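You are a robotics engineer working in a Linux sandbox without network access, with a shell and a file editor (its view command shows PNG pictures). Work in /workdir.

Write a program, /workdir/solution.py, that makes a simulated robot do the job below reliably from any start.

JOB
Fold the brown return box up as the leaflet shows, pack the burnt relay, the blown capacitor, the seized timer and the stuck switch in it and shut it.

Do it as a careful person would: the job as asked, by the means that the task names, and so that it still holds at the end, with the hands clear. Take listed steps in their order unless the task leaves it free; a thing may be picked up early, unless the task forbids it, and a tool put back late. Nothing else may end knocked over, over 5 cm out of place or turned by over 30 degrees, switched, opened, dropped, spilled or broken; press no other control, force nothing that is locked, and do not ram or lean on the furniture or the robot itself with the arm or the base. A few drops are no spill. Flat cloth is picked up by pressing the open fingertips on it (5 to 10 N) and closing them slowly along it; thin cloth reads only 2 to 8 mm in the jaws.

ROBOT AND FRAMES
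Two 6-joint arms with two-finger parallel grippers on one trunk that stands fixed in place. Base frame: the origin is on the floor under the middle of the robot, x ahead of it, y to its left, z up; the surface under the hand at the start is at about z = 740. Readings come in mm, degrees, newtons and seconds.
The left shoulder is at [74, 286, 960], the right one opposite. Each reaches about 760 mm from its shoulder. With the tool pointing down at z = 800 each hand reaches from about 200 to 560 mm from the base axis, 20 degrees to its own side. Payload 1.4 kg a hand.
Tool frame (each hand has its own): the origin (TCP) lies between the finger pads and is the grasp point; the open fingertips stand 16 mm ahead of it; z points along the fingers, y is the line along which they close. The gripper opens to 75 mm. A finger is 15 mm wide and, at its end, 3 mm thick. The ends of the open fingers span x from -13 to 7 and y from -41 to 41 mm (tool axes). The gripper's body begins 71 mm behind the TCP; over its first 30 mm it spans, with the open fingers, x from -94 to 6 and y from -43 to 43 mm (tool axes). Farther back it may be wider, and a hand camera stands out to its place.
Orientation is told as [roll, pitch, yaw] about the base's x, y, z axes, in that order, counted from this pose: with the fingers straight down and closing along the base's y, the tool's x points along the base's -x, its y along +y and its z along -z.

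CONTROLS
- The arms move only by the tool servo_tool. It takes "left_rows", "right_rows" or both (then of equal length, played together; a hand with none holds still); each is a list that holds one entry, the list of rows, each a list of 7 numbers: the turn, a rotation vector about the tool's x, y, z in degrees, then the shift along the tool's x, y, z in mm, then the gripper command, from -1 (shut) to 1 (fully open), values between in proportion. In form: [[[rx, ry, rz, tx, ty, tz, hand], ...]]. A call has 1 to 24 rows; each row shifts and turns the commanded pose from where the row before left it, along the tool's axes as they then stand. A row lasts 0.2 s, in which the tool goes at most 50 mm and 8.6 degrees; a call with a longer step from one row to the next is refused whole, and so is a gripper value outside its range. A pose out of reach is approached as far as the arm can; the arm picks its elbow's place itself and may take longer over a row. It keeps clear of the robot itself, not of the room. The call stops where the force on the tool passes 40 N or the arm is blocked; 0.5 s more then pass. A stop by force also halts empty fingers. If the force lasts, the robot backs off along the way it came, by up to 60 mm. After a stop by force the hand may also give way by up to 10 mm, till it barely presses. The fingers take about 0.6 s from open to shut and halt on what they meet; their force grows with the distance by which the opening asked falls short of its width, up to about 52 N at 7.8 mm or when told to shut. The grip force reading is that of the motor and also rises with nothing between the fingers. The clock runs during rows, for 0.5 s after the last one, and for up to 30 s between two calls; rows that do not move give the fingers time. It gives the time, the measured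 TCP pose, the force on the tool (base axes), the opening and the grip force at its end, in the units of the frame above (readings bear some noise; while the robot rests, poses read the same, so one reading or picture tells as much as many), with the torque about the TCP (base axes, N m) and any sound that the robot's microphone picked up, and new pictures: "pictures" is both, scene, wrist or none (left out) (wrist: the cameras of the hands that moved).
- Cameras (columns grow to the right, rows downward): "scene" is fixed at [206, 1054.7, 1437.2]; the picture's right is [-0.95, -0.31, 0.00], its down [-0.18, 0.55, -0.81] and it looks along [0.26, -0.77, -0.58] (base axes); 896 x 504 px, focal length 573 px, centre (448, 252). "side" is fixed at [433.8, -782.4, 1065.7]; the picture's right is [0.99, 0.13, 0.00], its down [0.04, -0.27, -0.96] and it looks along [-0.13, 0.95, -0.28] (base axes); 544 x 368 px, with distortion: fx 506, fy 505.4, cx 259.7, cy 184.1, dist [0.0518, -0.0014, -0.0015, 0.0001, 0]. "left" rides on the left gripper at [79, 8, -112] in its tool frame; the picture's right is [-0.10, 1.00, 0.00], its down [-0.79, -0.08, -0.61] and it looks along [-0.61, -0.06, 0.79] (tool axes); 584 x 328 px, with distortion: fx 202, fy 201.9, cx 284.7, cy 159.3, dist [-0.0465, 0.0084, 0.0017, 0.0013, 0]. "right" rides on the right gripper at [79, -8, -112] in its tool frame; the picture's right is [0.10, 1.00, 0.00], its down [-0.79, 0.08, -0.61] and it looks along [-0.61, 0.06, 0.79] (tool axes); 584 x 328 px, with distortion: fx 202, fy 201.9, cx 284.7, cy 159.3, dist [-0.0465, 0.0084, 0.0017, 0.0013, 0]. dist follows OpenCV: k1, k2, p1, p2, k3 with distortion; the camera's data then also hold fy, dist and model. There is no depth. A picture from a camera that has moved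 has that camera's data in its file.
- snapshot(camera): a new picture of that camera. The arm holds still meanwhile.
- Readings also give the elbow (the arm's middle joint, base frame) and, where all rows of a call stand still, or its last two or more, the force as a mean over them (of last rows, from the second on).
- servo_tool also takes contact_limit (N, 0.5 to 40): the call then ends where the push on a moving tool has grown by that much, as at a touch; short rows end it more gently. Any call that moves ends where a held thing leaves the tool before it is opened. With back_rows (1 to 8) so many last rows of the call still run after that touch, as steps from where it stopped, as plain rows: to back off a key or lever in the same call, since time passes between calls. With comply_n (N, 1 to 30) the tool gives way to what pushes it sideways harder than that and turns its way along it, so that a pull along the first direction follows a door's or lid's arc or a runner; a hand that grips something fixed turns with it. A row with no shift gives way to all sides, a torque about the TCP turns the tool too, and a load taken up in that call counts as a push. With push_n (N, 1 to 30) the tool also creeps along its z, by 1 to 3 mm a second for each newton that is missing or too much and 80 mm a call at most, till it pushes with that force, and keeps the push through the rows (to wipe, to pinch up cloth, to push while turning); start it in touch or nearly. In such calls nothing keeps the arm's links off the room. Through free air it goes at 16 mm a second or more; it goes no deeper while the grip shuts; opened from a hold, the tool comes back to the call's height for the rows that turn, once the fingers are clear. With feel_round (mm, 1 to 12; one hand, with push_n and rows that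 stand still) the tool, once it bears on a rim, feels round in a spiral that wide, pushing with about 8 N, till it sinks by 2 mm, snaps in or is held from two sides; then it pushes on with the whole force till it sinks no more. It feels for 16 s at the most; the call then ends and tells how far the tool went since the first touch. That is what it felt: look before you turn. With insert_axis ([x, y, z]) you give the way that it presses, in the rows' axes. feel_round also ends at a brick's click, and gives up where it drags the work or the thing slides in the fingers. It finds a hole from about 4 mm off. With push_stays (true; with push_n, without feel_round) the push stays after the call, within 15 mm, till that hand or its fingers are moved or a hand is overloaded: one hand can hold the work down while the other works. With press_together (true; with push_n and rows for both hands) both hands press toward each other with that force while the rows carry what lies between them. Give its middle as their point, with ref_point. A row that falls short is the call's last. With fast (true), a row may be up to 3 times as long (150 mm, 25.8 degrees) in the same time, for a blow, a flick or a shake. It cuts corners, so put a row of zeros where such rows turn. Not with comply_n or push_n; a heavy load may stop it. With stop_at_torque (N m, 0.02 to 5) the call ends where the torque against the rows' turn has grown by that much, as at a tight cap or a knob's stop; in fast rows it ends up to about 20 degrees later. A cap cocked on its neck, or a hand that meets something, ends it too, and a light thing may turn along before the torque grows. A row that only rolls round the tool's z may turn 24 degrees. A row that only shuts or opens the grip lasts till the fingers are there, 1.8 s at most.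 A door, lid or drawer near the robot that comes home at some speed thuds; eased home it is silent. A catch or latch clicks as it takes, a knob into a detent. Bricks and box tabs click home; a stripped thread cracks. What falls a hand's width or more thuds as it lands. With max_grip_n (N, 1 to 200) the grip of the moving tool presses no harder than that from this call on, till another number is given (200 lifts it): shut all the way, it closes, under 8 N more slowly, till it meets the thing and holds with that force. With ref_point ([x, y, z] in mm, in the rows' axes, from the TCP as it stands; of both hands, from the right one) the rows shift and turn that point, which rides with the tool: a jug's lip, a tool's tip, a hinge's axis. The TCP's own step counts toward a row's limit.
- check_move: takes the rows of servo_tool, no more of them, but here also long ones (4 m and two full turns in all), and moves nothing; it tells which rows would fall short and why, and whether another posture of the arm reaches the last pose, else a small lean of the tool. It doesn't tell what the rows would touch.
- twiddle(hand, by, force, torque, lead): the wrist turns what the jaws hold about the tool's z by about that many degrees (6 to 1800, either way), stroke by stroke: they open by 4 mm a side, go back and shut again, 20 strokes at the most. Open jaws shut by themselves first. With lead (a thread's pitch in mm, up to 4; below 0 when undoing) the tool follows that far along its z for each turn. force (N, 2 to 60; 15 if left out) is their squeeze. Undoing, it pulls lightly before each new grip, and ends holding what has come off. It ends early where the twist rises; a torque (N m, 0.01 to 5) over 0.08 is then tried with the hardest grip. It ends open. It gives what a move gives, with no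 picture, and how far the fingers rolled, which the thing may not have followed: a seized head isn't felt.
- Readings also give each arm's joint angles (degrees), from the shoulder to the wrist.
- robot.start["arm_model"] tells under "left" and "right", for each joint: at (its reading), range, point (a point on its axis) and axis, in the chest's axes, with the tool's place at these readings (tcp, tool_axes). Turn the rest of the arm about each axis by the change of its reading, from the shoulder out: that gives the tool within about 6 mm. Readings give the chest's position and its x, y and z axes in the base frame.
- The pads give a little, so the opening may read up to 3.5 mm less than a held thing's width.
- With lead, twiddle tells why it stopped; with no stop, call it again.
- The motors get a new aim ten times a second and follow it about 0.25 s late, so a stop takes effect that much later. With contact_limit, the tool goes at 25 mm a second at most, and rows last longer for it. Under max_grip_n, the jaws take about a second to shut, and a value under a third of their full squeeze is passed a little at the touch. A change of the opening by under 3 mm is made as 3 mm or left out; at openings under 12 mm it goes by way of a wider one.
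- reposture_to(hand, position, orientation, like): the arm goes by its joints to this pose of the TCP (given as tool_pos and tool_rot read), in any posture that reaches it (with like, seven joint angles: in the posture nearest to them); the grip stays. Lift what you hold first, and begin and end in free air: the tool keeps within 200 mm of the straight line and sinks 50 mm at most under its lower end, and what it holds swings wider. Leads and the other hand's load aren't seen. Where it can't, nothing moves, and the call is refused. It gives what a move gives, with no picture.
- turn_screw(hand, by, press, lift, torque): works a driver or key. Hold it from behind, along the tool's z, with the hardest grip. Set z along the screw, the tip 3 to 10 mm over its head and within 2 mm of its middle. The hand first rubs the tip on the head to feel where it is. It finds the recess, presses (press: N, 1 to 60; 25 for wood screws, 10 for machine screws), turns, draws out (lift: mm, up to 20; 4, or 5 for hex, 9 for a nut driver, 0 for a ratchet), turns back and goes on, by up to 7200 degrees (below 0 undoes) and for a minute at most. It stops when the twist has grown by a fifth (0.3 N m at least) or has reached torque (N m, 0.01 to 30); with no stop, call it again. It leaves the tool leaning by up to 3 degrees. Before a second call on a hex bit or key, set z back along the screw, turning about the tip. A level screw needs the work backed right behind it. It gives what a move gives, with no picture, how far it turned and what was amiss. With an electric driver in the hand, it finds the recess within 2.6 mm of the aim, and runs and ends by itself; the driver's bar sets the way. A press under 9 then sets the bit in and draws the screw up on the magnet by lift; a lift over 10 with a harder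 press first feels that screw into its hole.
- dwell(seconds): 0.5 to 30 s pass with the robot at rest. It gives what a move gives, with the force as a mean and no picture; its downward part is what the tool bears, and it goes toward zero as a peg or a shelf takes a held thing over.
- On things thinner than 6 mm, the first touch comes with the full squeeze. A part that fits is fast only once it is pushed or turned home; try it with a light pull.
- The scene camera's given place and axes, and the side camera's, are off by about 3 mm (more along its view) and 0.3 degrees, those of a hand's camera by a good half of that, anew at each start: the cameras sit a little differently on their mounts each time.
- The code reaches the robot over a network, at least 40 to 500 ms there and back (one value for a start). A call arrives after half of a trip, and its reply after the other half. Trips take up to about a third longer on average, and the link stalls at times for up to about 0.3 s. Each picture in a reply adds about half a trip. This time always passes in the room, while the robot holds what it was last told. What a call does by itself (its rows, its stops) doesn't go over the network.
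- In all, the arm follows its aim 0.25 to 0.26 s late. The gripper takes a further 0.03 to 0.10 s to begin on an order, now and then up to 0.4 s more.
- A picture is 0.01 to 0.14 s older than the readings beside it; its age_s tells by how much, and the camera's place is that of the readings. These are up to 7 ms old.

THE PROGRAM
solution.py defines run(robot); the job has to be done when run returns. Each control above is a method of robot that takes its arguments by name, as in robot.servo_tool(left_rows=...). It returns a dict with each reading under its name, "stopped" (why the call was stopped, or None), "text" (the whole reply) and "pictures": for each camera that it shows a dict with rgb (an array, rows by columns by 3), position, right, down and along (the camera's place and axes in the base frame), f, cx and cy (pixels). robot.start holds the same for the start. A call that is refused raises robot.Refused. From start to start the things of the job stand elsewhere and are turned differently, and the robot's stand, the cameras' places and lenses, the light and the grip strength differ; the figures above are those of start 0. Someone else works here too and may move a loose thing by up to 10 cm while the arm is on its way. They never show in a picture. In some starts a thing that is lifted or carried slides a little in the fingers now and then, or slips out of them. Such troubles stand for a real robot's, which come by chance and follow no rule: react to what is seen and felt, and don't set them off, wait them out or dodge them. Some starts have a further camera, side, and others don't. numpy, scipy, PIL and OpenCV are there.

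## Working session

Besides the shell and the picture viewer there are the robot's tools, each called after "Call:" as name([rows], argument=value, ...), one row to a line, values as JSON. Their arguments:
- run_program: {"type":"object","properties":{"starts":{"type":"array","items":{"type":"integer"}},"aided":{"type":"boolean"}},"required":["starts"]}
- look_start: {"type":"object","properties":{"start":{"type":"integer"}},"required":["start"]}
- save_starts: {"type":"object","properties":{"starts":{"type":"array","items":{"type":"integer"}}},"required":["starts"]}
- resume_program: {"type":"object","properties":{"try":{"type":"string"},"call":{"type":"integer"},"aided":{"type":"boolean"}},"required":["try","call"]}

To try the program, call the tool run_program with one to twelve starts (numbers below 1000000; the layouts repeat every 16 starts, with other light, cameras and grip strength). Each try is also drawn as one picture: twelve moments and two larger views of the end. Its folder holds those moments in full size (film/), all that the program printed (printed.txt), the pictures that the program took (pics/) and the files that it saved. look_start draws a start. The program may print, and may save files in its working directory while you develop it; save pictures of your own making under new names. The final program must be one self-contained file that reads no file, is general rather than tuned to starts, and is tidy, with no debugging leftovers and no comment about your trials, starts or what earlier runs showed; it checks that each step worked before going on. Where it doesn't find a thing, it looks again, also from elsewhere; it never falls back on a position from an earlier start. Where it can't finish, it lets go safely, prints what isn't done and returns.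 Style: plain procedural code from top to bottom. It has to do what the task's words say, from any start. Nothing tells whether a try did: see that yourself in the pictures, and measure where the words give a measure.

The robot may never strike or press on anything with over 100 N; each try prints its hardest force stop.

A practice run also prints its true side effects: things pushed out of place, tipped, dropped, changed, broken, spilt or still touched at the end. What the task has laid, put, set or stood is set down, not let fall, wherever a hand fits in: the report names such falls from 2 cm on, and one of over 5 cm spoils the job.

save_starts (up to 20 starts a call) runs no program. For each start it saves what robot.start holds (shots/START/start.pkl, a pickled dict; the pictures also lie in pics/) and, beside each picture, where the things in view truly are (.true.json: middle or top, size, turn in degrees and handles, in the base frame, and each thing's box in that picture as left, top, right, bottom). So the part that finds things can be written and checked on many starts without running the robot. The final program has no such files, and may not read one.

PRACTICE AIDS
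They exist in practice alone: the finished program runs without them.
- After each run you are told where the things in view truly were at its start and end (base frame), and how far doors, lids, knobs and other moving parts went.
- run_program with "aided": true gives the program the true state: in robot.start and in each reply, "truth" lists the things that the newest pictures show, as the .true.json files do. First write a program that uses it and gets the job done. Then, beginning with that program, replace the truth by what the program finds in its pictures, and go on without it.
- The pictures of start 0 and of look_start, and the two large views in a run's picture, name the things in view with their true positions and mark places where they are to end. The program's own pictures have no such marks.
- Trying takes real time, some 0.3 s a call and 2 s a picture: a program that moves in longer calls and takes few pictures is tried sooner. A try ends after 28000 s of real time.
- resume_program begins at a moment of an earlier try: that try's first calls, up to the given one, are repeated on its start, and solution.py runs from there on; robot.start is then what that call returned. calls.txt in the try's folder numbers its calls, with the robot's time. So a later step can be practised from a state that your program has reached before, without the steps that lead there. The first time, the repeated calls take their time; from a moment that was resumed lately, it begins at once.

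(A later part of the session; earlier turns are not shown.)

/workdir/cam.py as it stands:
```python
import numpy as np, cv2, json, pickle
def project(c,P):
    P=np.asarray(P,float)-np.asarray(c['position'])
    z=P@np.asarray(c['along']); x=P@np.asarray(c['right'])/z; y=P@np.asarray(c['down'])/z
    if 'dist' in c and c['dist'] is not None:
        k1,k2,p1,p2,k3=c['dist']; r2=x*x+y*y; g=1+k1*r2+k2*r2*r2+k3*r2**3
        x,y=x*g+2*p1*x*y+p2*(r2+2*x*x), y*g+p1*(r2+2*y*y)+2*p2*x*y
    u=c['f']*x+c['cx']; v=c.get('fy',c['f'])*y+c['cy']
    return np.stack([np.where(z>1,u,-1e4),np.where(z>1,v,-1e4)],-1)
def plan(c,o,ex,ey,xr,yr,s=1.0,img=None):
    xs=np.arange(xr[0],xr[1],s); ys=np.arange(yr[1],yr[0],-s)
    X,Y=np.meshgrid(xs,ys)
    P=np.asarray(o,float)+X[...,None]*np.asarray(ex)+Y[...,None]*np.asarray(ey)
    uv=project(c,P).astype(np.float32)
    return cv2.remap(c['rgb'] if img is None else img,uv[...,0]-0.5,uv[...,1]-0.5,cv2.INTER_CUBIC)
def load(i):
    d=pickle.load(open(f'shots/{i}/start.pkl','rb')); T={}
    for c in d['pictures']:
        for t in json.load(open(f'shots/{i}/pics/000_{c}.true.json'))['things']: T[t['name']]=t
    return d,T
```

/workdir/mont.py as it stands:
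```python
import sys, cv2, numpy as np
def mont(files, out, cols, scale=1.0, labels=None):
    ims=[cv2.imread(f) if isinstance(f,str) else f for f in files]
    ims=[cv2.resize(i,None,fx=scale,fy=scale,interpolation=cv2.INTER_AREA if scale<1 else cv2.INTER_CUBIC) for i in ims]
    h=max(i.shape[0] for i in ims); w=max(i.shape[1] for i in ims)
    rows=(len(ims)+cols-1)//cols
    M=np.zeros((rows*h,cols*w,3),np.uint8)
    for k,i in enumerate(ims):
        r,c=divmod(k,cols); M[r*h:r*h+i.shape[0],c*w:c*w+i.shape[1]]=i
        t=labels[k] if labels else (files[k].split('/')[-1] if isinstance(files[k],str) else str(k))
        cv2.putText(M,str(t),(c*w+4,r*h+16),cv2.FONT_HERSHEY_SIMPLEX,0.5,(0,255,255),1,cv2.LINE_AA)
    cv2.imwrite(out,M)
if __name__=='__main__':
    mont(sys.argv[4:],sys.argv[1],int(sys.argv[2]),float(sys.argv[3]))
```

View /workdir/v/a.png

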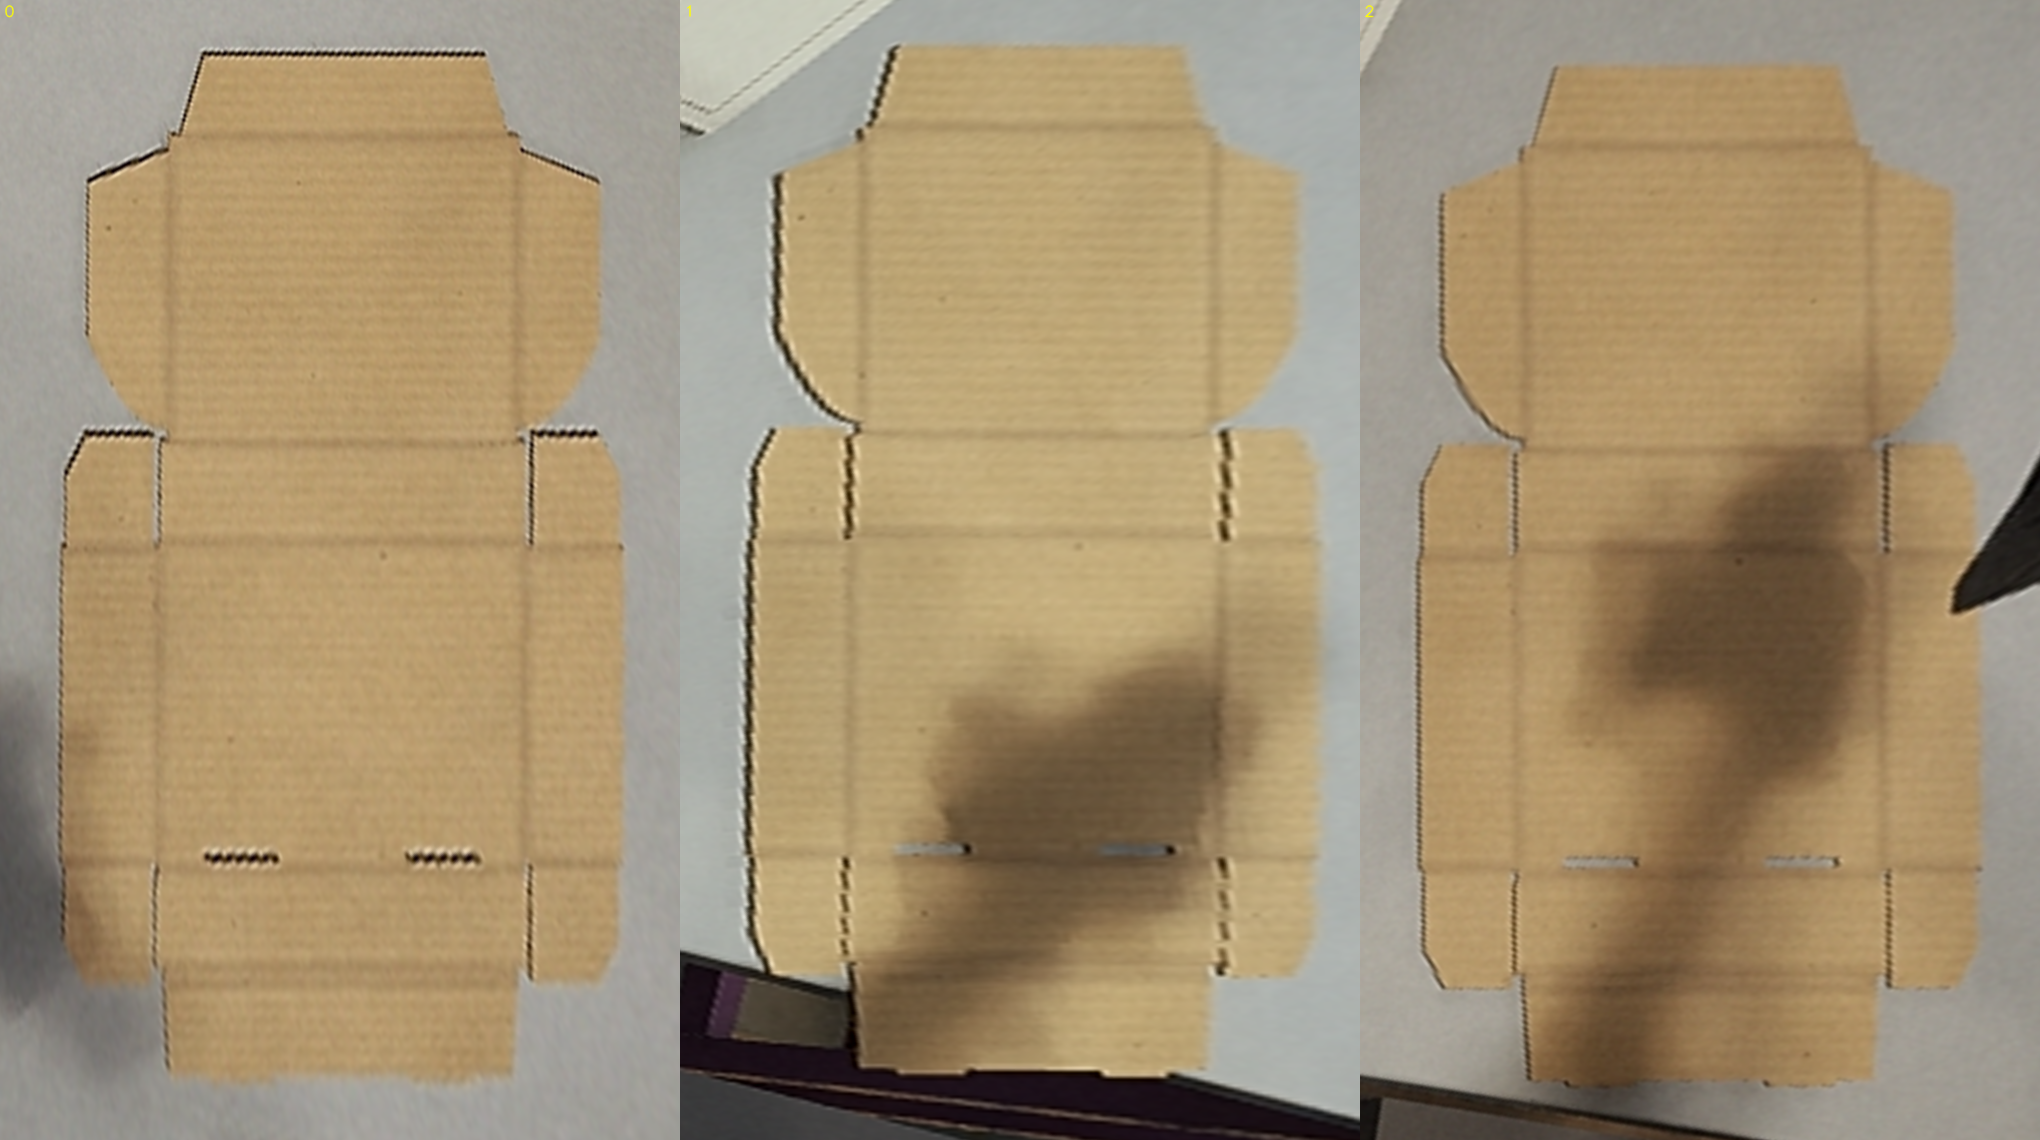

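View /workdir/v/b.png

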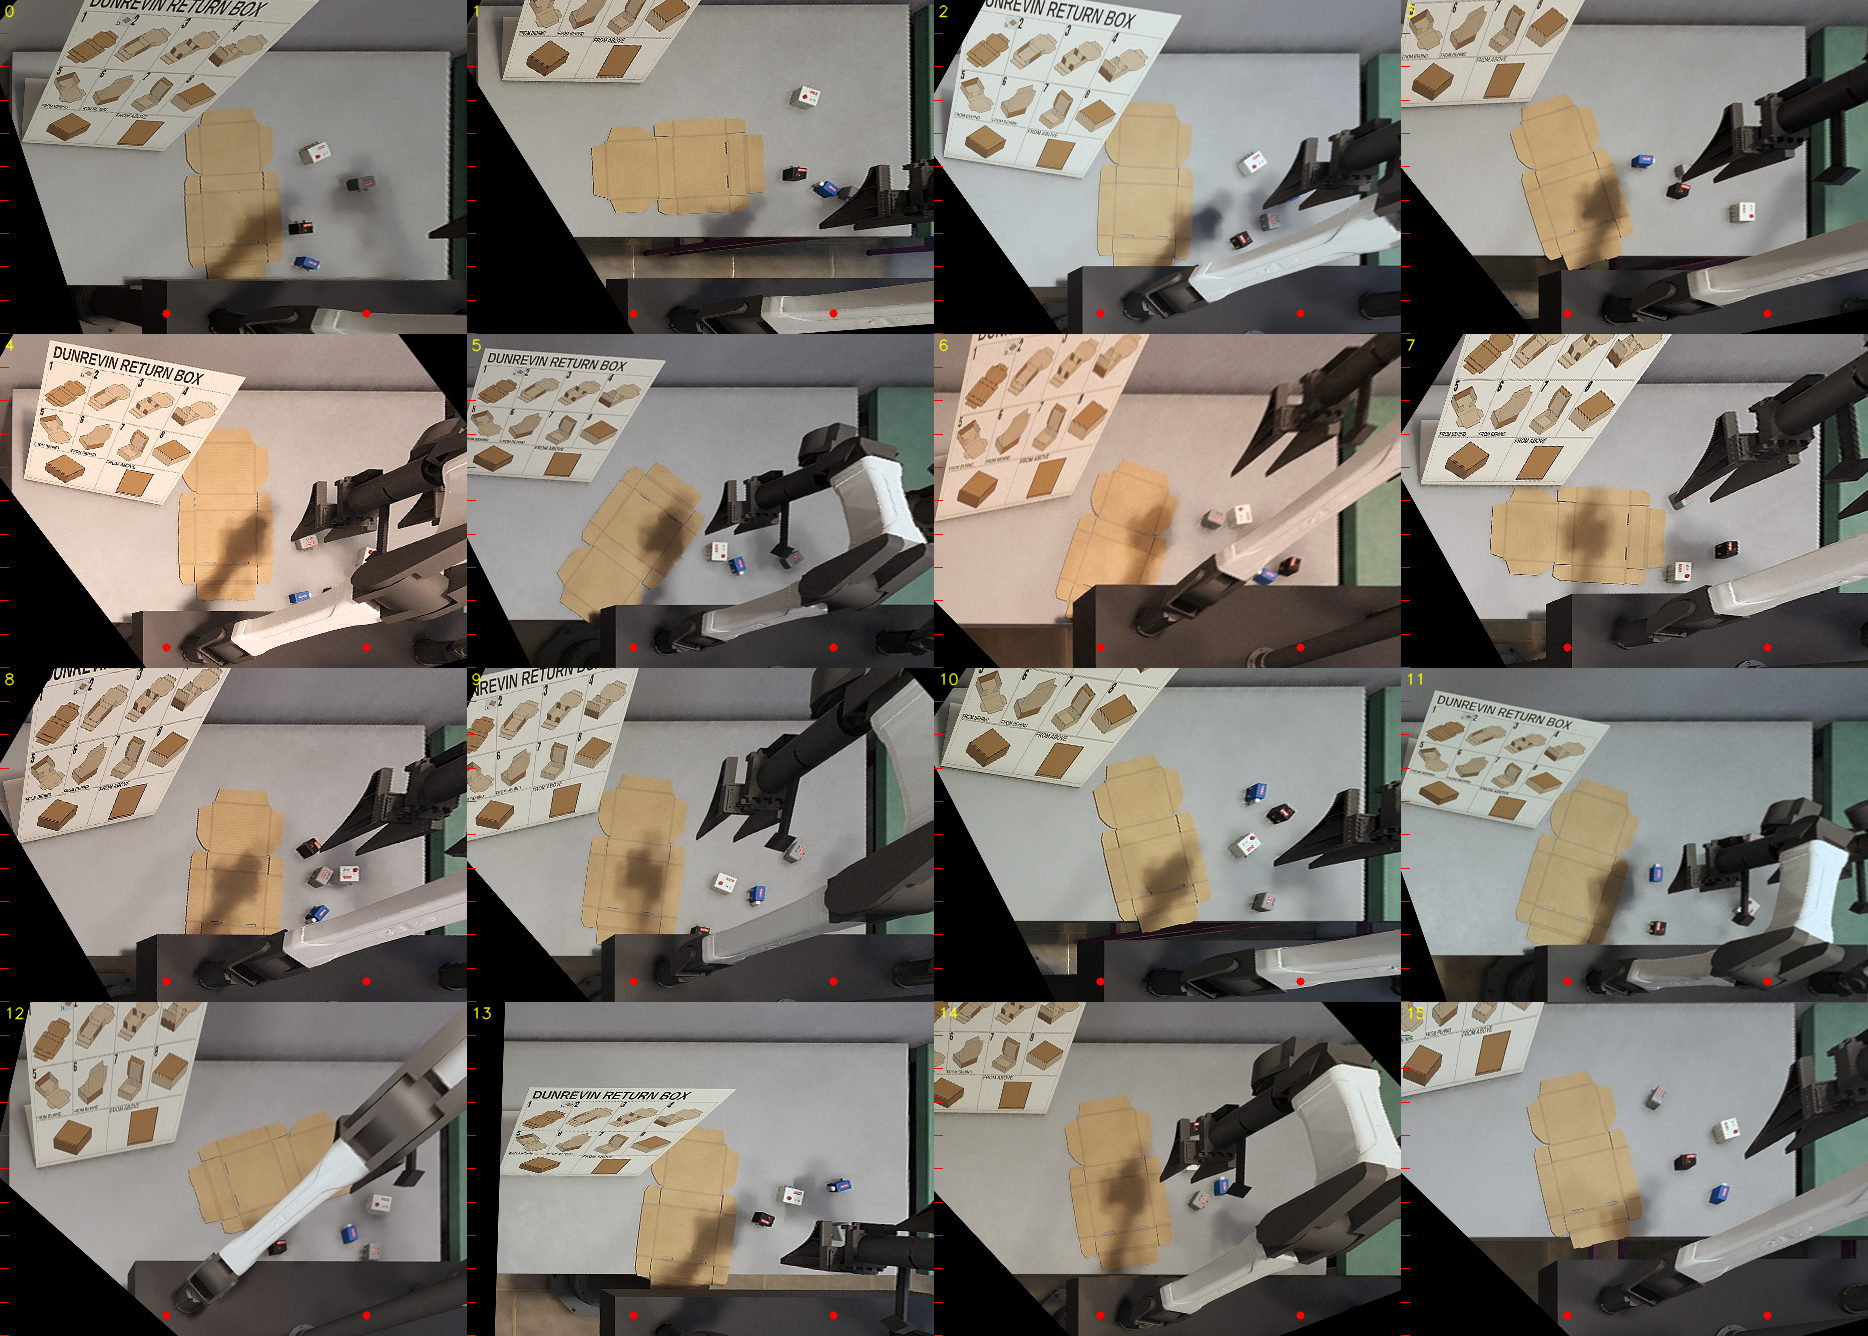

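```bash
cd /workdir; pip list 2>/dev/null | head -30; which gcc g++ cc; cat > solution.py <<'E'
import numpy as np, pickle, time
from scipy.spatial.transform import Rotation as Rot
R0=np.diag([-1.,1,-1])
def pose(r,h): return np.array(r[h+'_tool_pos']), Rot.from_euler('xyz',r[h+'_tool_rot'],degrees=True).as_matrix()@R0
def run(robot):
    log=[]
    def show(tag,r,h='right'):
        print(tag,r['time_s'],r['stopped'],r[h+'_tool_pos'],r[h+'_tool_rot'],r[h+'_force'],r[h+'_opening'])
        log.append((tag,r))
    r=robot.start; show('start',r)
    print([ (t['name']) for t in r['truth']])
    print(dir(robot))
    for k in range(3):
        r=robot.servo_tool(right_rows=[[[0,0,0,0,0,0,1]]]); show('zero',r)
    print(r['text'])
    r=robot.servo_tool(right_rows=[[[0,0,0,0,0,30,1]]*4],pictures='both'); show('down120',r)
    print(r['text']); print(list(r['pictures']))
    for k in range(3):
        r=robot.servo_tool(right_rows=[[[0,0,0,0,0,0,1]]]); show('zero',r)
    for k in range(6):
        r=robot.servo_tool(right_rows=[[[0,0,0,2,0,0,1]]]); show('x+2',r)
    for k in range(6):
        r=robot.servo_tool(right_rows=[[[0,0,0,-2,0,0,1]]]); show('x-2',r)
    for k in range(6):
        r=robot.servo_tool(right_rows=[[[0,0,0,0,2,0,1]]]); show('y+2',r)
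    for k in range(6):
        r=robot.servo_tool(right_rows=[[[0,0,0,0,-2,0,1]]]); show('y-2',r)
    for k in range(6):
        r=robot.servo_tool(right_rows=[[[0,0,0,0,0,-2,1]]]); show('z-2',r)
    for k in range(6):
        r=robot.servo_tool(right_rows=[[[0,0,0,0,0,2,1]]]); show('z+2',r)
    r=robot.check_move(right_rows=[[[0,0,0,-400,0,0,1]]]); print(r['text'])
    r=robot.servo_tool(right_rows=[[[0,0,0,0,-30,10,-1]]*4],pictures='both'); show('side',r)
    r=robot.servo_tool(right_rows=[[[0,0,-15,0,0,0,-1]]*6],pictures='both'); show('yaw',r)
    r=robot.servo_tool(right_rows=[[[0,0,0,0,0,0,1]]*3],pictures='both'); show('open',r)
    r=robot.snapshot(camera='side'); print(r['text'])
    r=robot.servo_tool(right_rows=[[[0,0,15,0,0,0,-1]]*6],pictures='both'); show('yaw',r)
    r=robot.servo_tool(right_rows=[[[0,0,0,0,0,5,-1]]*20],contact_limit=5,pictures='both'); show('touch',r); print(r['text'])
    for k in range(6):
        r=robot.servo_tool(right_rows=[[[0,0,0,0,0,3,-1]]]); show('z+3',r)
    for k in range(4):
        r=robot.servo_tool(right_rows=[[[0,0,0,0,3,0,-1]]]); show('y+3',r)
    for k in range(10):
        r=robot.servo_tool(right_rows=[[[0,0,0,0,0,-3,-1]]]); show('z-3',r)
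    pickle.dump(log,open('log.pkl','wb'))
E
```

```text
which: no gcc in (/usr/local/sbin:/usr/local/bin:/usr/sbin:/usr/bin:/sbin:/bin)
which: no g++ in (/usr/local/sbin:/usr/local/bin:/usr/sbin:/usr/bin:/sbin:/bin)
which: no cc in (/usr/local/sbin:/usr/local/bin:/usr/sbin:/usr/bin:/sbin:/bin)
```

Call:
run_program(starts=[0], aided=true)

```text
start 0: the program ran to its end; ended at 67 s after 70 calls; force stops 0; side effects: none; picture: runs/002_start0/film.png
truly, at the start (base frame, mm): brown return box middle [341.0, 112.0, 741.0], turned -86.0 degrees; burnt relay middle [310.0, -73.0, 750.0], turned 96.0 degrees; brown return box inside top [342.0, 112.0, 743.0], turned -86.0 degrees; blown capacitor middle [442.0, -248.0, 750.0], turned -79.0 degrees; seized timer middle [530.0, -114.0, 751.0], turned 115.0 degrees; stuck switch middle [207.0, -96.0, 750.0], turned -111.0 degrees; brown return box right front ear middle [241.0, -11.0, 741.0], turned to -0.0 degrees (shut 90.0, open 0.0); brown return box front wall middle [235.0, 105.0, 741.0], turned to -0.0 degrees (shut 90.0, open 0.0); brown return box wall top middle [207.0, 104.0, 741.0], turned to -0.0 degrees (shut 90.0, open 0.0); brown return box inner wall middle [179.0, 102.0, 741.0], turned to 0.0 degrees (shut 90.0, open 0.0); brown return box right side middle [348.0, -4.0, 741.0], turned to 0.0 degrees (shut 90.0, open 0.0); brown return box left front ear middle [226.0, 221.0, 741.0], turned to -0.0 degrees (shut 90.0, open 0.0); brown return box right back ear middle [454.0, 3.0, 741.0], turned to 0.0 degrees (shut 90.0, open 0.0); brown return box left side middle [333.0, 228.0, 741.0], turned to 0.0 degrees (shut 90.0, open 0.0); brown return box back wall middle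 [447.0, 119.0, 741.0], turned to -0.0 degrees (shut 90.0, open 0.0); brown return box left back ear middle [439.0, 234.0, 741.0], turned to 0.0 degrees (shut 90.0, open 0.0)
truly, at the end (base frame, mm): brown return box middle [341.0, 112.0, 741.0], turned -86.0 degrees; burnt relay middle [310.0, -73.0, 750.0], turned 96.0 degrees; brown return box inside top [342.0, 112.0, 743.0], turned -86.0 degrees; blown capacitor middle [442.0, -248.0, 750.0], turned -79.0 degrees; seized timer middle [530.0, -114.0, 751.0], turned 115.0 degrees; stuck switch middle [207.0, -96.0, 750.0], turned -111.0 degrees; brown return box right front ear middle [241.0, -11.0, 741.0], turned to -0.0 degrees (shut 90.0, open 0.0); brown return box front wall middle [235.0, 105.0, 741.0], turned to -0.0 degrees (shut 90.0, open 0.0); brown return box wall top middle [207.0, 104.0, 741.0], turned to -0.0 degrees (shut 90.0, open 0.0); brown return box right side middle [348.0, -4.0, 741.0], turned to 0.0 degrees (shut 90.0, open 0.0); brown return box inner wall middle [179.0, 102.0, 741.0], turned to 0.0 degrees (shut 90.0, open 0.0); brown return box left front ear middle [226.0, 221.0, 741.0], turned to -0.0 degrees (shut 90.0, open 0.0); brown return box right back ear middle [454.0, 3.0, 741.0], turned to 0.0 degrees (shut 90.0, open 0.0); brown return box left side middle [333.0, 228.0, 741.0], turned to 0.0 degrees (shut 90.0, open 0.0); brown return box back wall middle [447.0, 119.0, 741.0], turned to -0.0 degrees (shut 90.0, open 0.0); brown return box left back ear middle [439.0, 234.0, 741.0], turned to 0.0 degrees (shut 90.0, open 0.0)
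truly, parts that move: brown return box right front ear turns from 90 (shut) to 0 (open) degrees: -0 at the start, -0 to -0 on the way, -0 at the end; brown return box front wall turns from 90 (shut) to 0 (open) degrees: -0 at the start, -0 to -0 on the way, -0 at the end; brown return box wall top turns from 90 (shut) to 0 (open) degrees: -0 at the start, -0 to -0 on the way, -0 at the end; brown return box inner wall turns from 90 (shut) to 0 (open) degrees: 0 at the start, 0 to 0 on the way, 0 at the end; brown return box right side turns from 90 (shut) to 0 (open) degrees: 0 at the start, 0 to 0 on the way, 0 at the end; brown return box left front ear turns from 90 (shut) to 0 (open) degrees: -0 at the start, -0 to -0 on the way, -0 at the end; brown return box right back ear turns from 90 (shut) to 0 (open) degrees: 0 at the start, 0 to 0 on the way, 0 at the end; brown return box left side turns from 90 (shut) to 0 (open) degrees: 0 at the start, 0 to 0 on the way, 0 at the end
s far along as the tool got [335.9, -326.8, 756.0] [0.1, 0.0, 0.2] [-1.1, -0.2, -0.5] 0.0
time_s: 49.5
left_tool_pos: [266.4, 56.9, 1010.2]
left_tool_rot: [-0.3, 0.1, -0.3]
left_force: [-0.4, 0.5, -0.1]
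left_ft_torque: [-0.01, -0.02, -0.01]
left_opening: 75.0
left_finger_force: 0.0
left_joint angles: [44.1, 17.5, 0.0, 77.4, 84.9, 89.7, 43.8]
left_elbow: [132.1, 231.0, 1212.1]
right_tool_pos: [335.9, -326.8, 756.0]
right_tool_rot: [0.1, 0.0, 0.2]
right_force: [-1.1, -0.2, -0.5]
right_ft_torque: [0.0, 0.04, 0.0]
right_opening: 0.0
right_finger_force: 39.5
right_joint angles: [-4.8, 30.9, 0.0, 121.8, 27.3, 89.9, -5.0]
right_elbow: [215.0, -312.9, 1187.0]
right joints allow a turn about the tool's z of: [130.0, -120.0]
chest position: [0.0, 0.0, 960.0]
chest axes: [[1.0, 0.0, 0.0], [0.0, 1.0, 0.0], [0.0, 0.0, 1.0]]
stopped in row 16 (right hand): the force on the tool changed by as much as was asked; the commanded pose now lies on the row's line, as far along as the tool got
z+3 50.6 None [336.5, -326.8, 755.7] [0.1, -0.1, 0.2] [1.3, -0.6, 4.0] 0.0
z+3 51.4 None [336.4, -326.5, 755.3] [0.1, -0.1, 0.2] [-0.4, -0.4, 6.2] 0.0
z+3 52.3 None [336.4, -326.9, 755.3] [0.1, -0.1, 0.2] [-0.7, 1.1, 6.7] 0.0
z+3 53.2 None [336.4, -326.8, 755.2] [0.1, -0.1, 0.2] [-1.3, 0.1, 8.1] 0.0
z+3 54.0 None [336.4, -326.7, 754.9] [0.1, -0.1, 0.2] [-1.9, 1.1, 11.0] 0.0
z+3 54.9 None [336.4, -326.7, 754.8] [0.1, -0.1, 0.2] [-1.3, 0.9, 13.0] 0.0
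y+3 55.7 None [336.5, -325.8, 754.7] [0.1, 0.0, 0.3] [-1.6, -0.9, 13.4] 0.0
y+3 56.6 None [336.7, -324.8, 754.7] [-0.5, 0.2, 0.4] [-0.8, -1.1, 13.0] 0.0
y+3 57.5 None [336.7, -324.4, 754.6] [-1.1, 0.4, 0.4] [-1.3, -1.2, 13.4] 0.0
y+3 58.3 None [336.6, -324.0, 754.8] [-1.7, 0.4, 0.4] [0.0, -0.5, 12.3] 0.0
z-3 59.2 None [336.6, -324.0, 754.9] [-1.7, 0.4, 0.4] [0.3, -1.6, 11.3] 0.0
z-3 60.0 None [336.6, -324.0, 755.0] [-1.7, 0.4, 0.4] [1.2, -1.8, 10.2] 0.0
z-3 60.9 None [336.7, -323.9, 755.2] [-1.7, 0.3, 0.4] [1.3, -3.5, 7.3] 0.0
z-3 61.8 None [336.7, -323.9, 755.3] [-1.7, 0.3, 0.4] [0.7, -2.3, 5.5] 0.0
z-3 62.6 None [336.7, -323.9, 755.3] [-1.7, 0.3, 0.4] [2.2, -2.9, 3.4] 0.0
z-3 63.5 None [334.2, -321.6, 755.9] [-1.0, 0.3, 0.4] [1.3, -1.3, 2.0] 0.0
z-3 64.3 None [335.2, -317.9, 757.1] [-0.4, 0.1, 0.4] [0.2, -1.0, 0.0] 0.0
z-3 65.2 None [334.6, -317.1, 759.5] [-0.3, 0.2, 0.3] [0.3, -0.3, -0.3] 0.0
z-3 66.1 None [334.6, -317.3, 762.8] [-0.3, 0.1, 0.2] [0.5, -0.1, -0.6] 0.0
z-3 66.9 None [333.1, -317.2, 765.5] [-0.3, 0.3, 0.2] [1.1, -0.1, -0.9] 0.0
```

```bash
cd /workdir; ls runs/002_start0 runs/002_start0/pics runs/002_start0/film; head -c 7500 runs/002_start0/printed.txt | grep -v '^left_\|chest'; head -5 runs/002_start0/calls.txt
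```

```text
runs/002_start0:
calls.txt
film
film.png
log.pkl
pics
printed.txt
solution.py

runs/002_start0/film:
00_0s.png
01_4s.png
02_14s.png
03_20s.png
04_30s.png
05_35s.png
06_41s.png
07_43s.png
08_50s.png
09_55s.png
10_65s.png
11_67s.png

runs/002_start0/pics:
000_left.json
000_left.png
000_right.json
000_right.png
000_scene.json
000_scene.png
000_side.json
000_side.png
004_right.json
004_right.png
004_scene.json
004_scene.png
051_right.json
051_right.png
051_scene.json
051_scene.png
052_right.json
052_right.png
052_scene.json
052_scene.png
053_right.json
053_right.png
053_scene.json
053_scene.png
054_side.json
054_side.png
055_right.json
055_right.png
055_scene.json
055_scene.png
056_right.json
056_right.png
056_scene.json
056_scene.png
start 0.0 None [335.4, -207.4, 980.3] [0.2, 0.0, 0.0] [-0.8, -0.4, 0.7] 75.0
['brown return box', 'burnt relay', 'brown return box inside', 'blown capacitor', 'seized timer', 'stuck switch', 'brown return box right front ear', 'brown return box front wall', 'brown return box wall top', 'brown return box inner wall', 'brown return box right side', 'brown return box left front ear', 'brown return box right back ear', 'brown return box left side', 'brown return box back wall', 'brown return box left back ear']
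['Refused', '__class__', '__delattr__', '__dict__', '__dir__', '__doc__', '__eq__', '__firstlineno__', '__format__', '__ge__', '__getattr__', '__getattribute__', '__getstate__', '__gt__', '__hash__', '__init__', '__init_subclass__', '__le__', '__lt__', '__module__', '__ne__', '__new__', '__reduce__', '__reduce_ex__', '__repr__', '__setattr__', '__sizeof__', '__static_attributes__', '__str__', '__subclasshook__', '__weakref__', '_answer', '_n', 'start']
zero 0.8 None [335.6, -207.4, 980.3] [0.2, 0.0, 0.0] [0.2, -0.1, 1.0] 75.0
zero 1.7 None [335.6, -207.4, 980.3] [0.2, 0.0, 0.0] [-0.2, -0.2, -0.7] 75.0
zero 2.5 None [335.6, -207.4, 980.3] [0.2, 0.0, 0.0] [0.9, -0.1, -1.0] 75.0
time_s: 2.5
right_tool_pos: [335.6, -207.4, 980.3]
right_tool_rot: [0.2, 0.0, 0.0]
right_force: [0.9, -0.1, -1.0]
right_mean force: [-0.03, -0.22, 0.01]
right_ft_torque: [0.03, -0.02, 0.03]
right_opening: 75.0
right_finger_force: 0.1
right_joint angles: [16.1, 13.2, 0.0, 89.8, 77.0, 89.8, 16.0]
right_elbow: [137.1, -277.9, 1217.0]
right joints allow a turn about the tool's z of: [100.0, -140.0]
down120 4.0 None [336.5, -206.2, 862.5] [0.3, -0.4, 0.0] [1.1, -0.9, 1.2] 75.0
time_s: 4.0
right_tool_pos: [336.5, -206.2, 862.5]
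right_tool_rot: [0.3, -0.4, 0.0]
right_force: [1.1, -0.9, 1.2]
right_ft_torque: [-0.01, 0.02, 0.02]
right_opening: 75.0
right_finger_force: 0.1
right_joint angles: [16.2, 18.5, 0.0, 110.4, 50.6, 89.8, 16.2]
right_elbow: [160.1, -271.1, 1210.1]
right joints allow a turn about the tool's z of: [100.0, -140.0]
['scene', 'right']
zero 5.0 None [336.5, -206.5, 862.4] [0.3, -0.4, 0.0] [0.5, -0.7, -0.1] 75.0
zero 5.9 None [336.5, -206.5, 862.4] [0.3, -0.4, 0.0] [0.1, 0.1, 1.0] 75.0
zero 6.8 None [336.5, -206.5, 862.4] [0.3, -0.4, 0.0] [0.5, 0.1, 0.5] 75.0
x+2 7.6 None [334.0, -207.4, 861.1] [0.2, 0.0, 0.0] [0.3, 0.3, 0.3] 75.0
x+2 8.5 None [332.5, -207.6, 859.8] [0.1, 0.2, 0.0] [-1.2, -0.5, 1.4] 75.0
x+2 9.3 None [330.1, -207.1, 860.1] [0.1, 0.3, 0.1] [1.0, 0.0, -0.3] 75.0
x+2 10.2 None [327.2, -207.7, 859.9] [0.1, 0.3, 0.1] [1.8, 1.2, 0.4] 75.0
x+2 11.1 None [326.0, -208.4, 859.6] [0.1, 0.3, 0.1] [1.8, -0.1, 0.3] 75.0
x+2 11.9 None [323.1, -207.9, 859.7] [0.1, 0.3, 0.0] [0.1, -1.0, -0.1] 75.0
x-2 12.8 None [323.1, -208.0, 859.7] [0.1, 0.3, 0.0] [-1.1, -0.1, -0.8] 75.0
x-2 13.6 None [326.4, -207.3, 860.9] [0.2, -0.1, 0.0] [-1.1, -0.7, -0.2] 75.0
x-2 14.5 None [328.6, -207.2, 861.3] [0.2, -0.1, -0.1] [-2.3, -1.0, 0.1] 75.0
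x-2 15.4 None [330.1, -207.0, 860.7] [0.2, -0.1, -0.1] [-1.3, -1.2, 0.6] 75.0
x-2 16.2 None [332.4, -206.5, 861.1] [0.2, -0.1, -0.1] [-0.9, 0.3, -0.5] 75.0
x-2 17.1 None [334.2, -206.8, 860.2] [0.2, -0.1, -0.1] [-1.6, -0.4, 0.3] 75.0
y+2 17.9 None [335.1, -205.4, 860.7] [0.2, -0.1, 0.0] [-1.2, -0.9, 0.3] 75.0
y+2 18.8 None [335.3, -204.1, 861.0] [0.2, -0.2, 0.1] [-1.6, -0.6, -0.4] 75.0
y+2 19.7 None [335.2, -202.4, 861.4] [0.2, -0.2, 0.1] [-1.2, -1.4, -0.7] 75.0
y+2 20.5 None [334.4, -200.4, 860.5] [0.2, 0.0, 0.1] [-1.2, -0.8, -0.5] 75.0
y+2 21.4 None [334.7, -197.8, 860.8] [0.2, -0.1, 0.1] [-0.6, -0.3, -0.2] 75.0
y+2 22.2 None [334.4, -196.8, 860.4] [0.2, 0.0, 0.1] [-1.4, -1.1, 0.0] 75.0
y-2 23.1 None [334.5, -197.1, 860.5] [0.2, 0.0, 0.1] [0.1, -0.1, -0.8] 75.0
y-2 24.0 None [334.9, -198.3, 860.0] [0.2, 0.0, 0.0] [-0.9, -0.6, -0.5] 75.0
y-2 24.8 None [335.6, -199.8, 860.3] [0.2, 0.0, 0.0] [-1.0, -0.4, 1.0] 75.0
y-2 25.7 None [335.9, -201.7, 860.2] [0.2, 0.0, -0.1] [0.2, 0.3, -0.5] 75.0
y-2 26.5 None [335.1, -203.6, 859.5] [0.1, 0.2, 0.0] [0.2, 0.9, -0.4] 75.0
y-2 27.4 None [334.8, -205.8, 859.2] [0.1, 0.3, -0.1] [1.5, 0.2, -0.1] 75.0
z-2 28.3 None [334.5, -206.2, 860.3] [0.1, 0.2, -0.1] [1.3, 0.1, -1.3] 75.0
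z-2 29.1 None [334.1, -206.3, 860.7] [0.1, 0.4, -0.1] [-0.9, -0.2, -0.7] 75.0
z-2 30.0 None [333.8, -206.5, 863.6] [0.1, 0.3, -0.1] [-0.2, 0.4, -0.5] 75.0
z-2 30.8 None [333.5, -206.3, 866.1] [0.1, 0.4, -0.1] [0.0, 1.1, 0.8] 75.0
z-2 31.7 None [333.8, -207.5, 867.2] [0.0, 0.4, -0.1] [-0.1, 0.2, -0.4] 75.0
z-2 32.6 None [334.9, -207.5, 869.4] [0.1, 0.3, -0.1] [-0.4, 0.7, -0.1] 75.0
z+2 33.4 None [335.1, -207.1, 869.2] [0.1, 0.3, -0.1] [0.0, -1.1, -0.2] 75.0
z+2 34.3 None [335.2, -207.2, 868.4] [0.1, 0.1, -0.1] [0.3, 0.3, 0.1] 75.0
z+2 35.1 None [335.5, -206.9, 867.8] [0.2, -0.1, 0.0] [-0.4, 0.7, -0.4] 75.0
z+2 36.0 None [335.2, -207.0, 865.9] [0.2, -0.1, 0.0] [0.0, 0.3, 1.1] 75.0
z+2 36.9 None [336.4, -206.9, 865.2] [0.2, -0.3, -0.1] [-0.4, 0.3, 0.8] 75.0
z+2 37.7 None [336.1, -207.2, 862.2] [0.2, -0.3, -0.1] [-0.3, 0.2, 1.1] 75.0
right hand would fall short: row 1 (row 1: joint 4 at its end (1 is at the shoulder); short by 212.0 mm and 0.0 degrees; no clear posture reaches the last pose from here)
side 39.3 None [337.2, -328.4, 821.1] [-0.1, -0.4, -0.3] [1.8, 0.2, 0.3] 0.0
yaw 41.5 None [335.2, -328.5, 818.8] [0.1, 0.0, 89.6] [-1.9, -0.5, -0.1] 0.0
open 43.3 None [335.4, -327.4, 819.2] [0.1, 0.0, 89.9] [-0.1, -0.3, 0.2] 75.0
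taken
yaw 45.6 None [336.4, -325.4, 820.2] [0.1, -0.1, 0.6] [-1.5, 0.3, 0.4] 0.0
touch 49.5 stopped in row 16 (right hand): the force on the tool changed by as much as was asked; the commanded pose now lies on the row's line, as far along as the tool got [335.9, -326.8, 756.0] [0.1, 0.0, 0.2] [-1.1, -0.2, -0.5] 0.0
time_s: 49.5
right_tool_pos: [335.9, -326.8, 756.0]
right_tool_rot: [0.1, 0.0, 0.2]
right_force: [-1.1, -0.2, -0.5]
right_ft_torque: [0.0, 0.04, 0.0]
right_opening: 0.0
right_finger_force: 39.5
right_joint angles: [-4.8, 30.9, 0.0, 121.8, 27.3, 89.9, -5.0]
right_elbow: [215.0, -312.9, 1187.0]
right joints allow a turn about the tool's z of: [130.0, -120.0]
stopped in row 16 (right hand): the force on the tool changed by as much as was asked; the commanded pose now lies on the row's line, as far along as the tool got
z+3 50.6 None [336.5, -326.8, 755.7] [0.1, -0.1, 0.2] [1.3, -0.6, 4.0] 0.
1 0.8 s servo_tool
2 1.7 s servo_tool
3 2.5 s servo_tool
4 4.0 s servo_tool
5 5.0 s servo_tool
```

View /workdir/runs/002_start0/film.png

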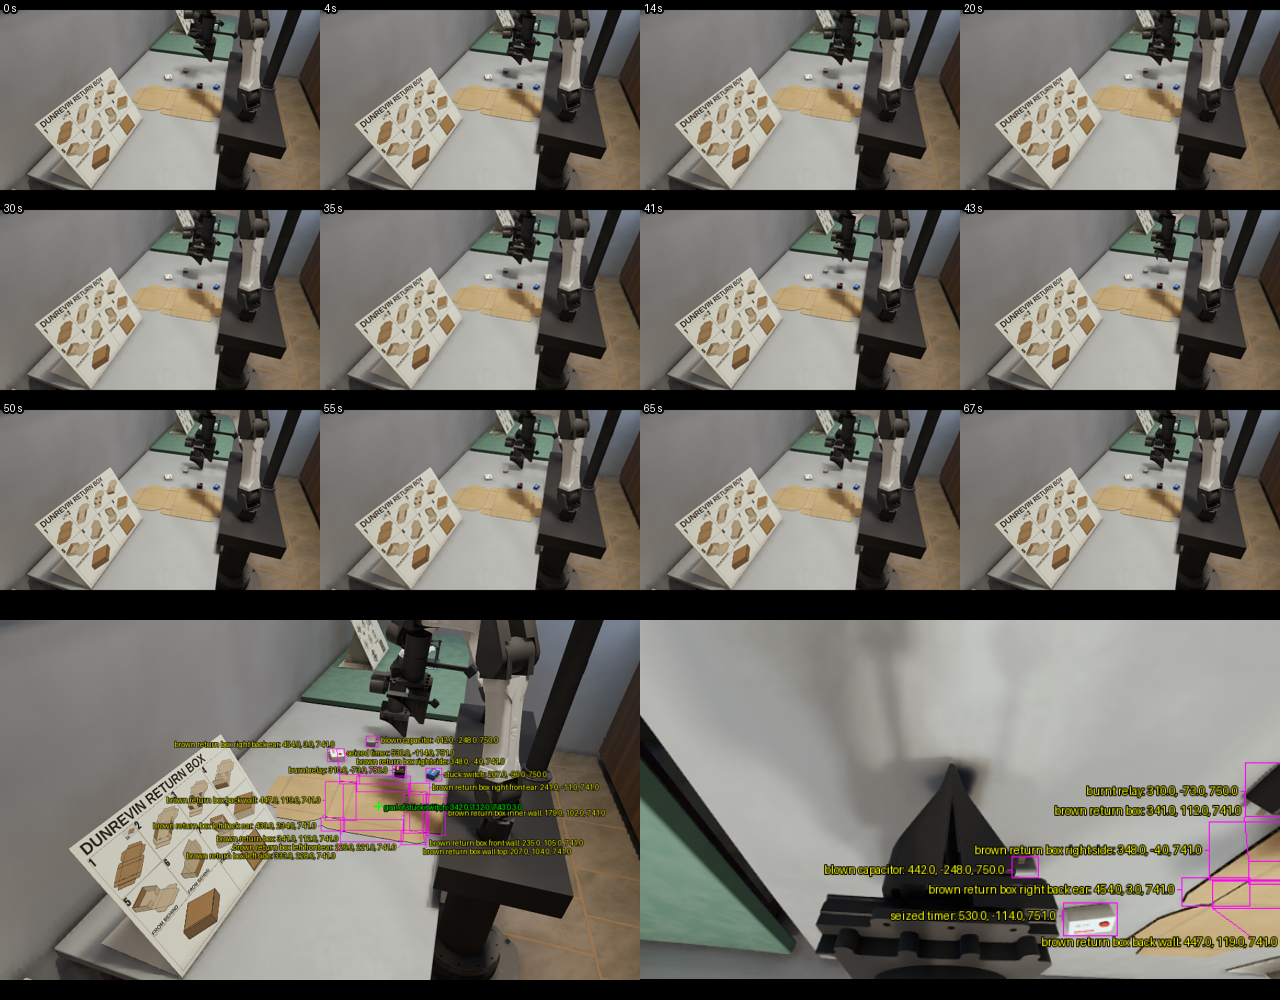

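```bash
cd /workdir; cat > gview.py <<'E'
from cam import *
from mont import mont
from scipy.spatial.transform import Rotation as Rot
R0=np.diag([-1.,1,-1])
def pose(r,h): return np.array(r[h+'_tool_pos']), Rot.from_euler('xyz',r[h+'_tool_rot'],degrees=True).as_matrix()@R0
def grid(im,xr,yr,s,st=20):
    im=im.copy()
    for x in range(int(np.ceil(xr[0]/st))*st,xr[1],st):
        u=int((x-xr[0])/s); cv2.line(im,(u,0),(u,im.shape[0]),(0,200,255) if x==0 else (120,120,0),1); cv2.putText(im,str(x),(u+1,im.shape[0]-4),0,0.35,(0,0,255))
    for y in range(int(np.ceil(yr[0]/st))*st,yr[1],st):
        v=int((yr[1]-y)/s); cv2.line(im,(0,v),(im.shape[1],v),(0,200,255) if y==0 else (120,120,0),1); cv2.putText(im,str(y),(2,v-2),0,0.35,(0,0,255))
    return im
def gam(im,g=0.55): return (255*(im/255.)**g).astype(np.uint8)
E
python3 -c "
from gview import *
log=pickle.load(open('runs/002_start0/log.pkl','rb'))
ims=[]
r=[r for t,r in log if t=='open'][0]; p,R=pose(r,'right')
c=json.load(open('runs/002_start0/pics/054_side.json')); c['rgb']=cv2.imread('runs/002_start0/pics/054_side.png')
ims.append(grid(gam(plan(c,p,R[:,1],-R[:,2],(-120,120),(-40,260),0.4)),(-120,120),(-40,260),0.4))
d,T=load(3); p,R=pose(d,'left'); c=d['pictures']['scene']
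ims.append(grid(gam(plan(c,p,R[:,0],-R[:,2],(-140,140),(-40,260),0.4)[...,::-1]),(-140,140),(-40,260),0.4))
d,T=load(4); p,R=pose(d,'right'); c=d['pictures']['side']
ims.append(grid(gam(plan(c,p,R[:,0],-R[:,2],(-140,140),(-40,260),0.4)[...,::-1]),(-140,140),(-40,260),0.4))
mont(ims,'v/a.png',3)
mont([f'shots/{i}/pics/000_side.png' for i in range(12)],'v/b.png',4,0.8,list(range(12)))
"
```

```text
(no output)
```

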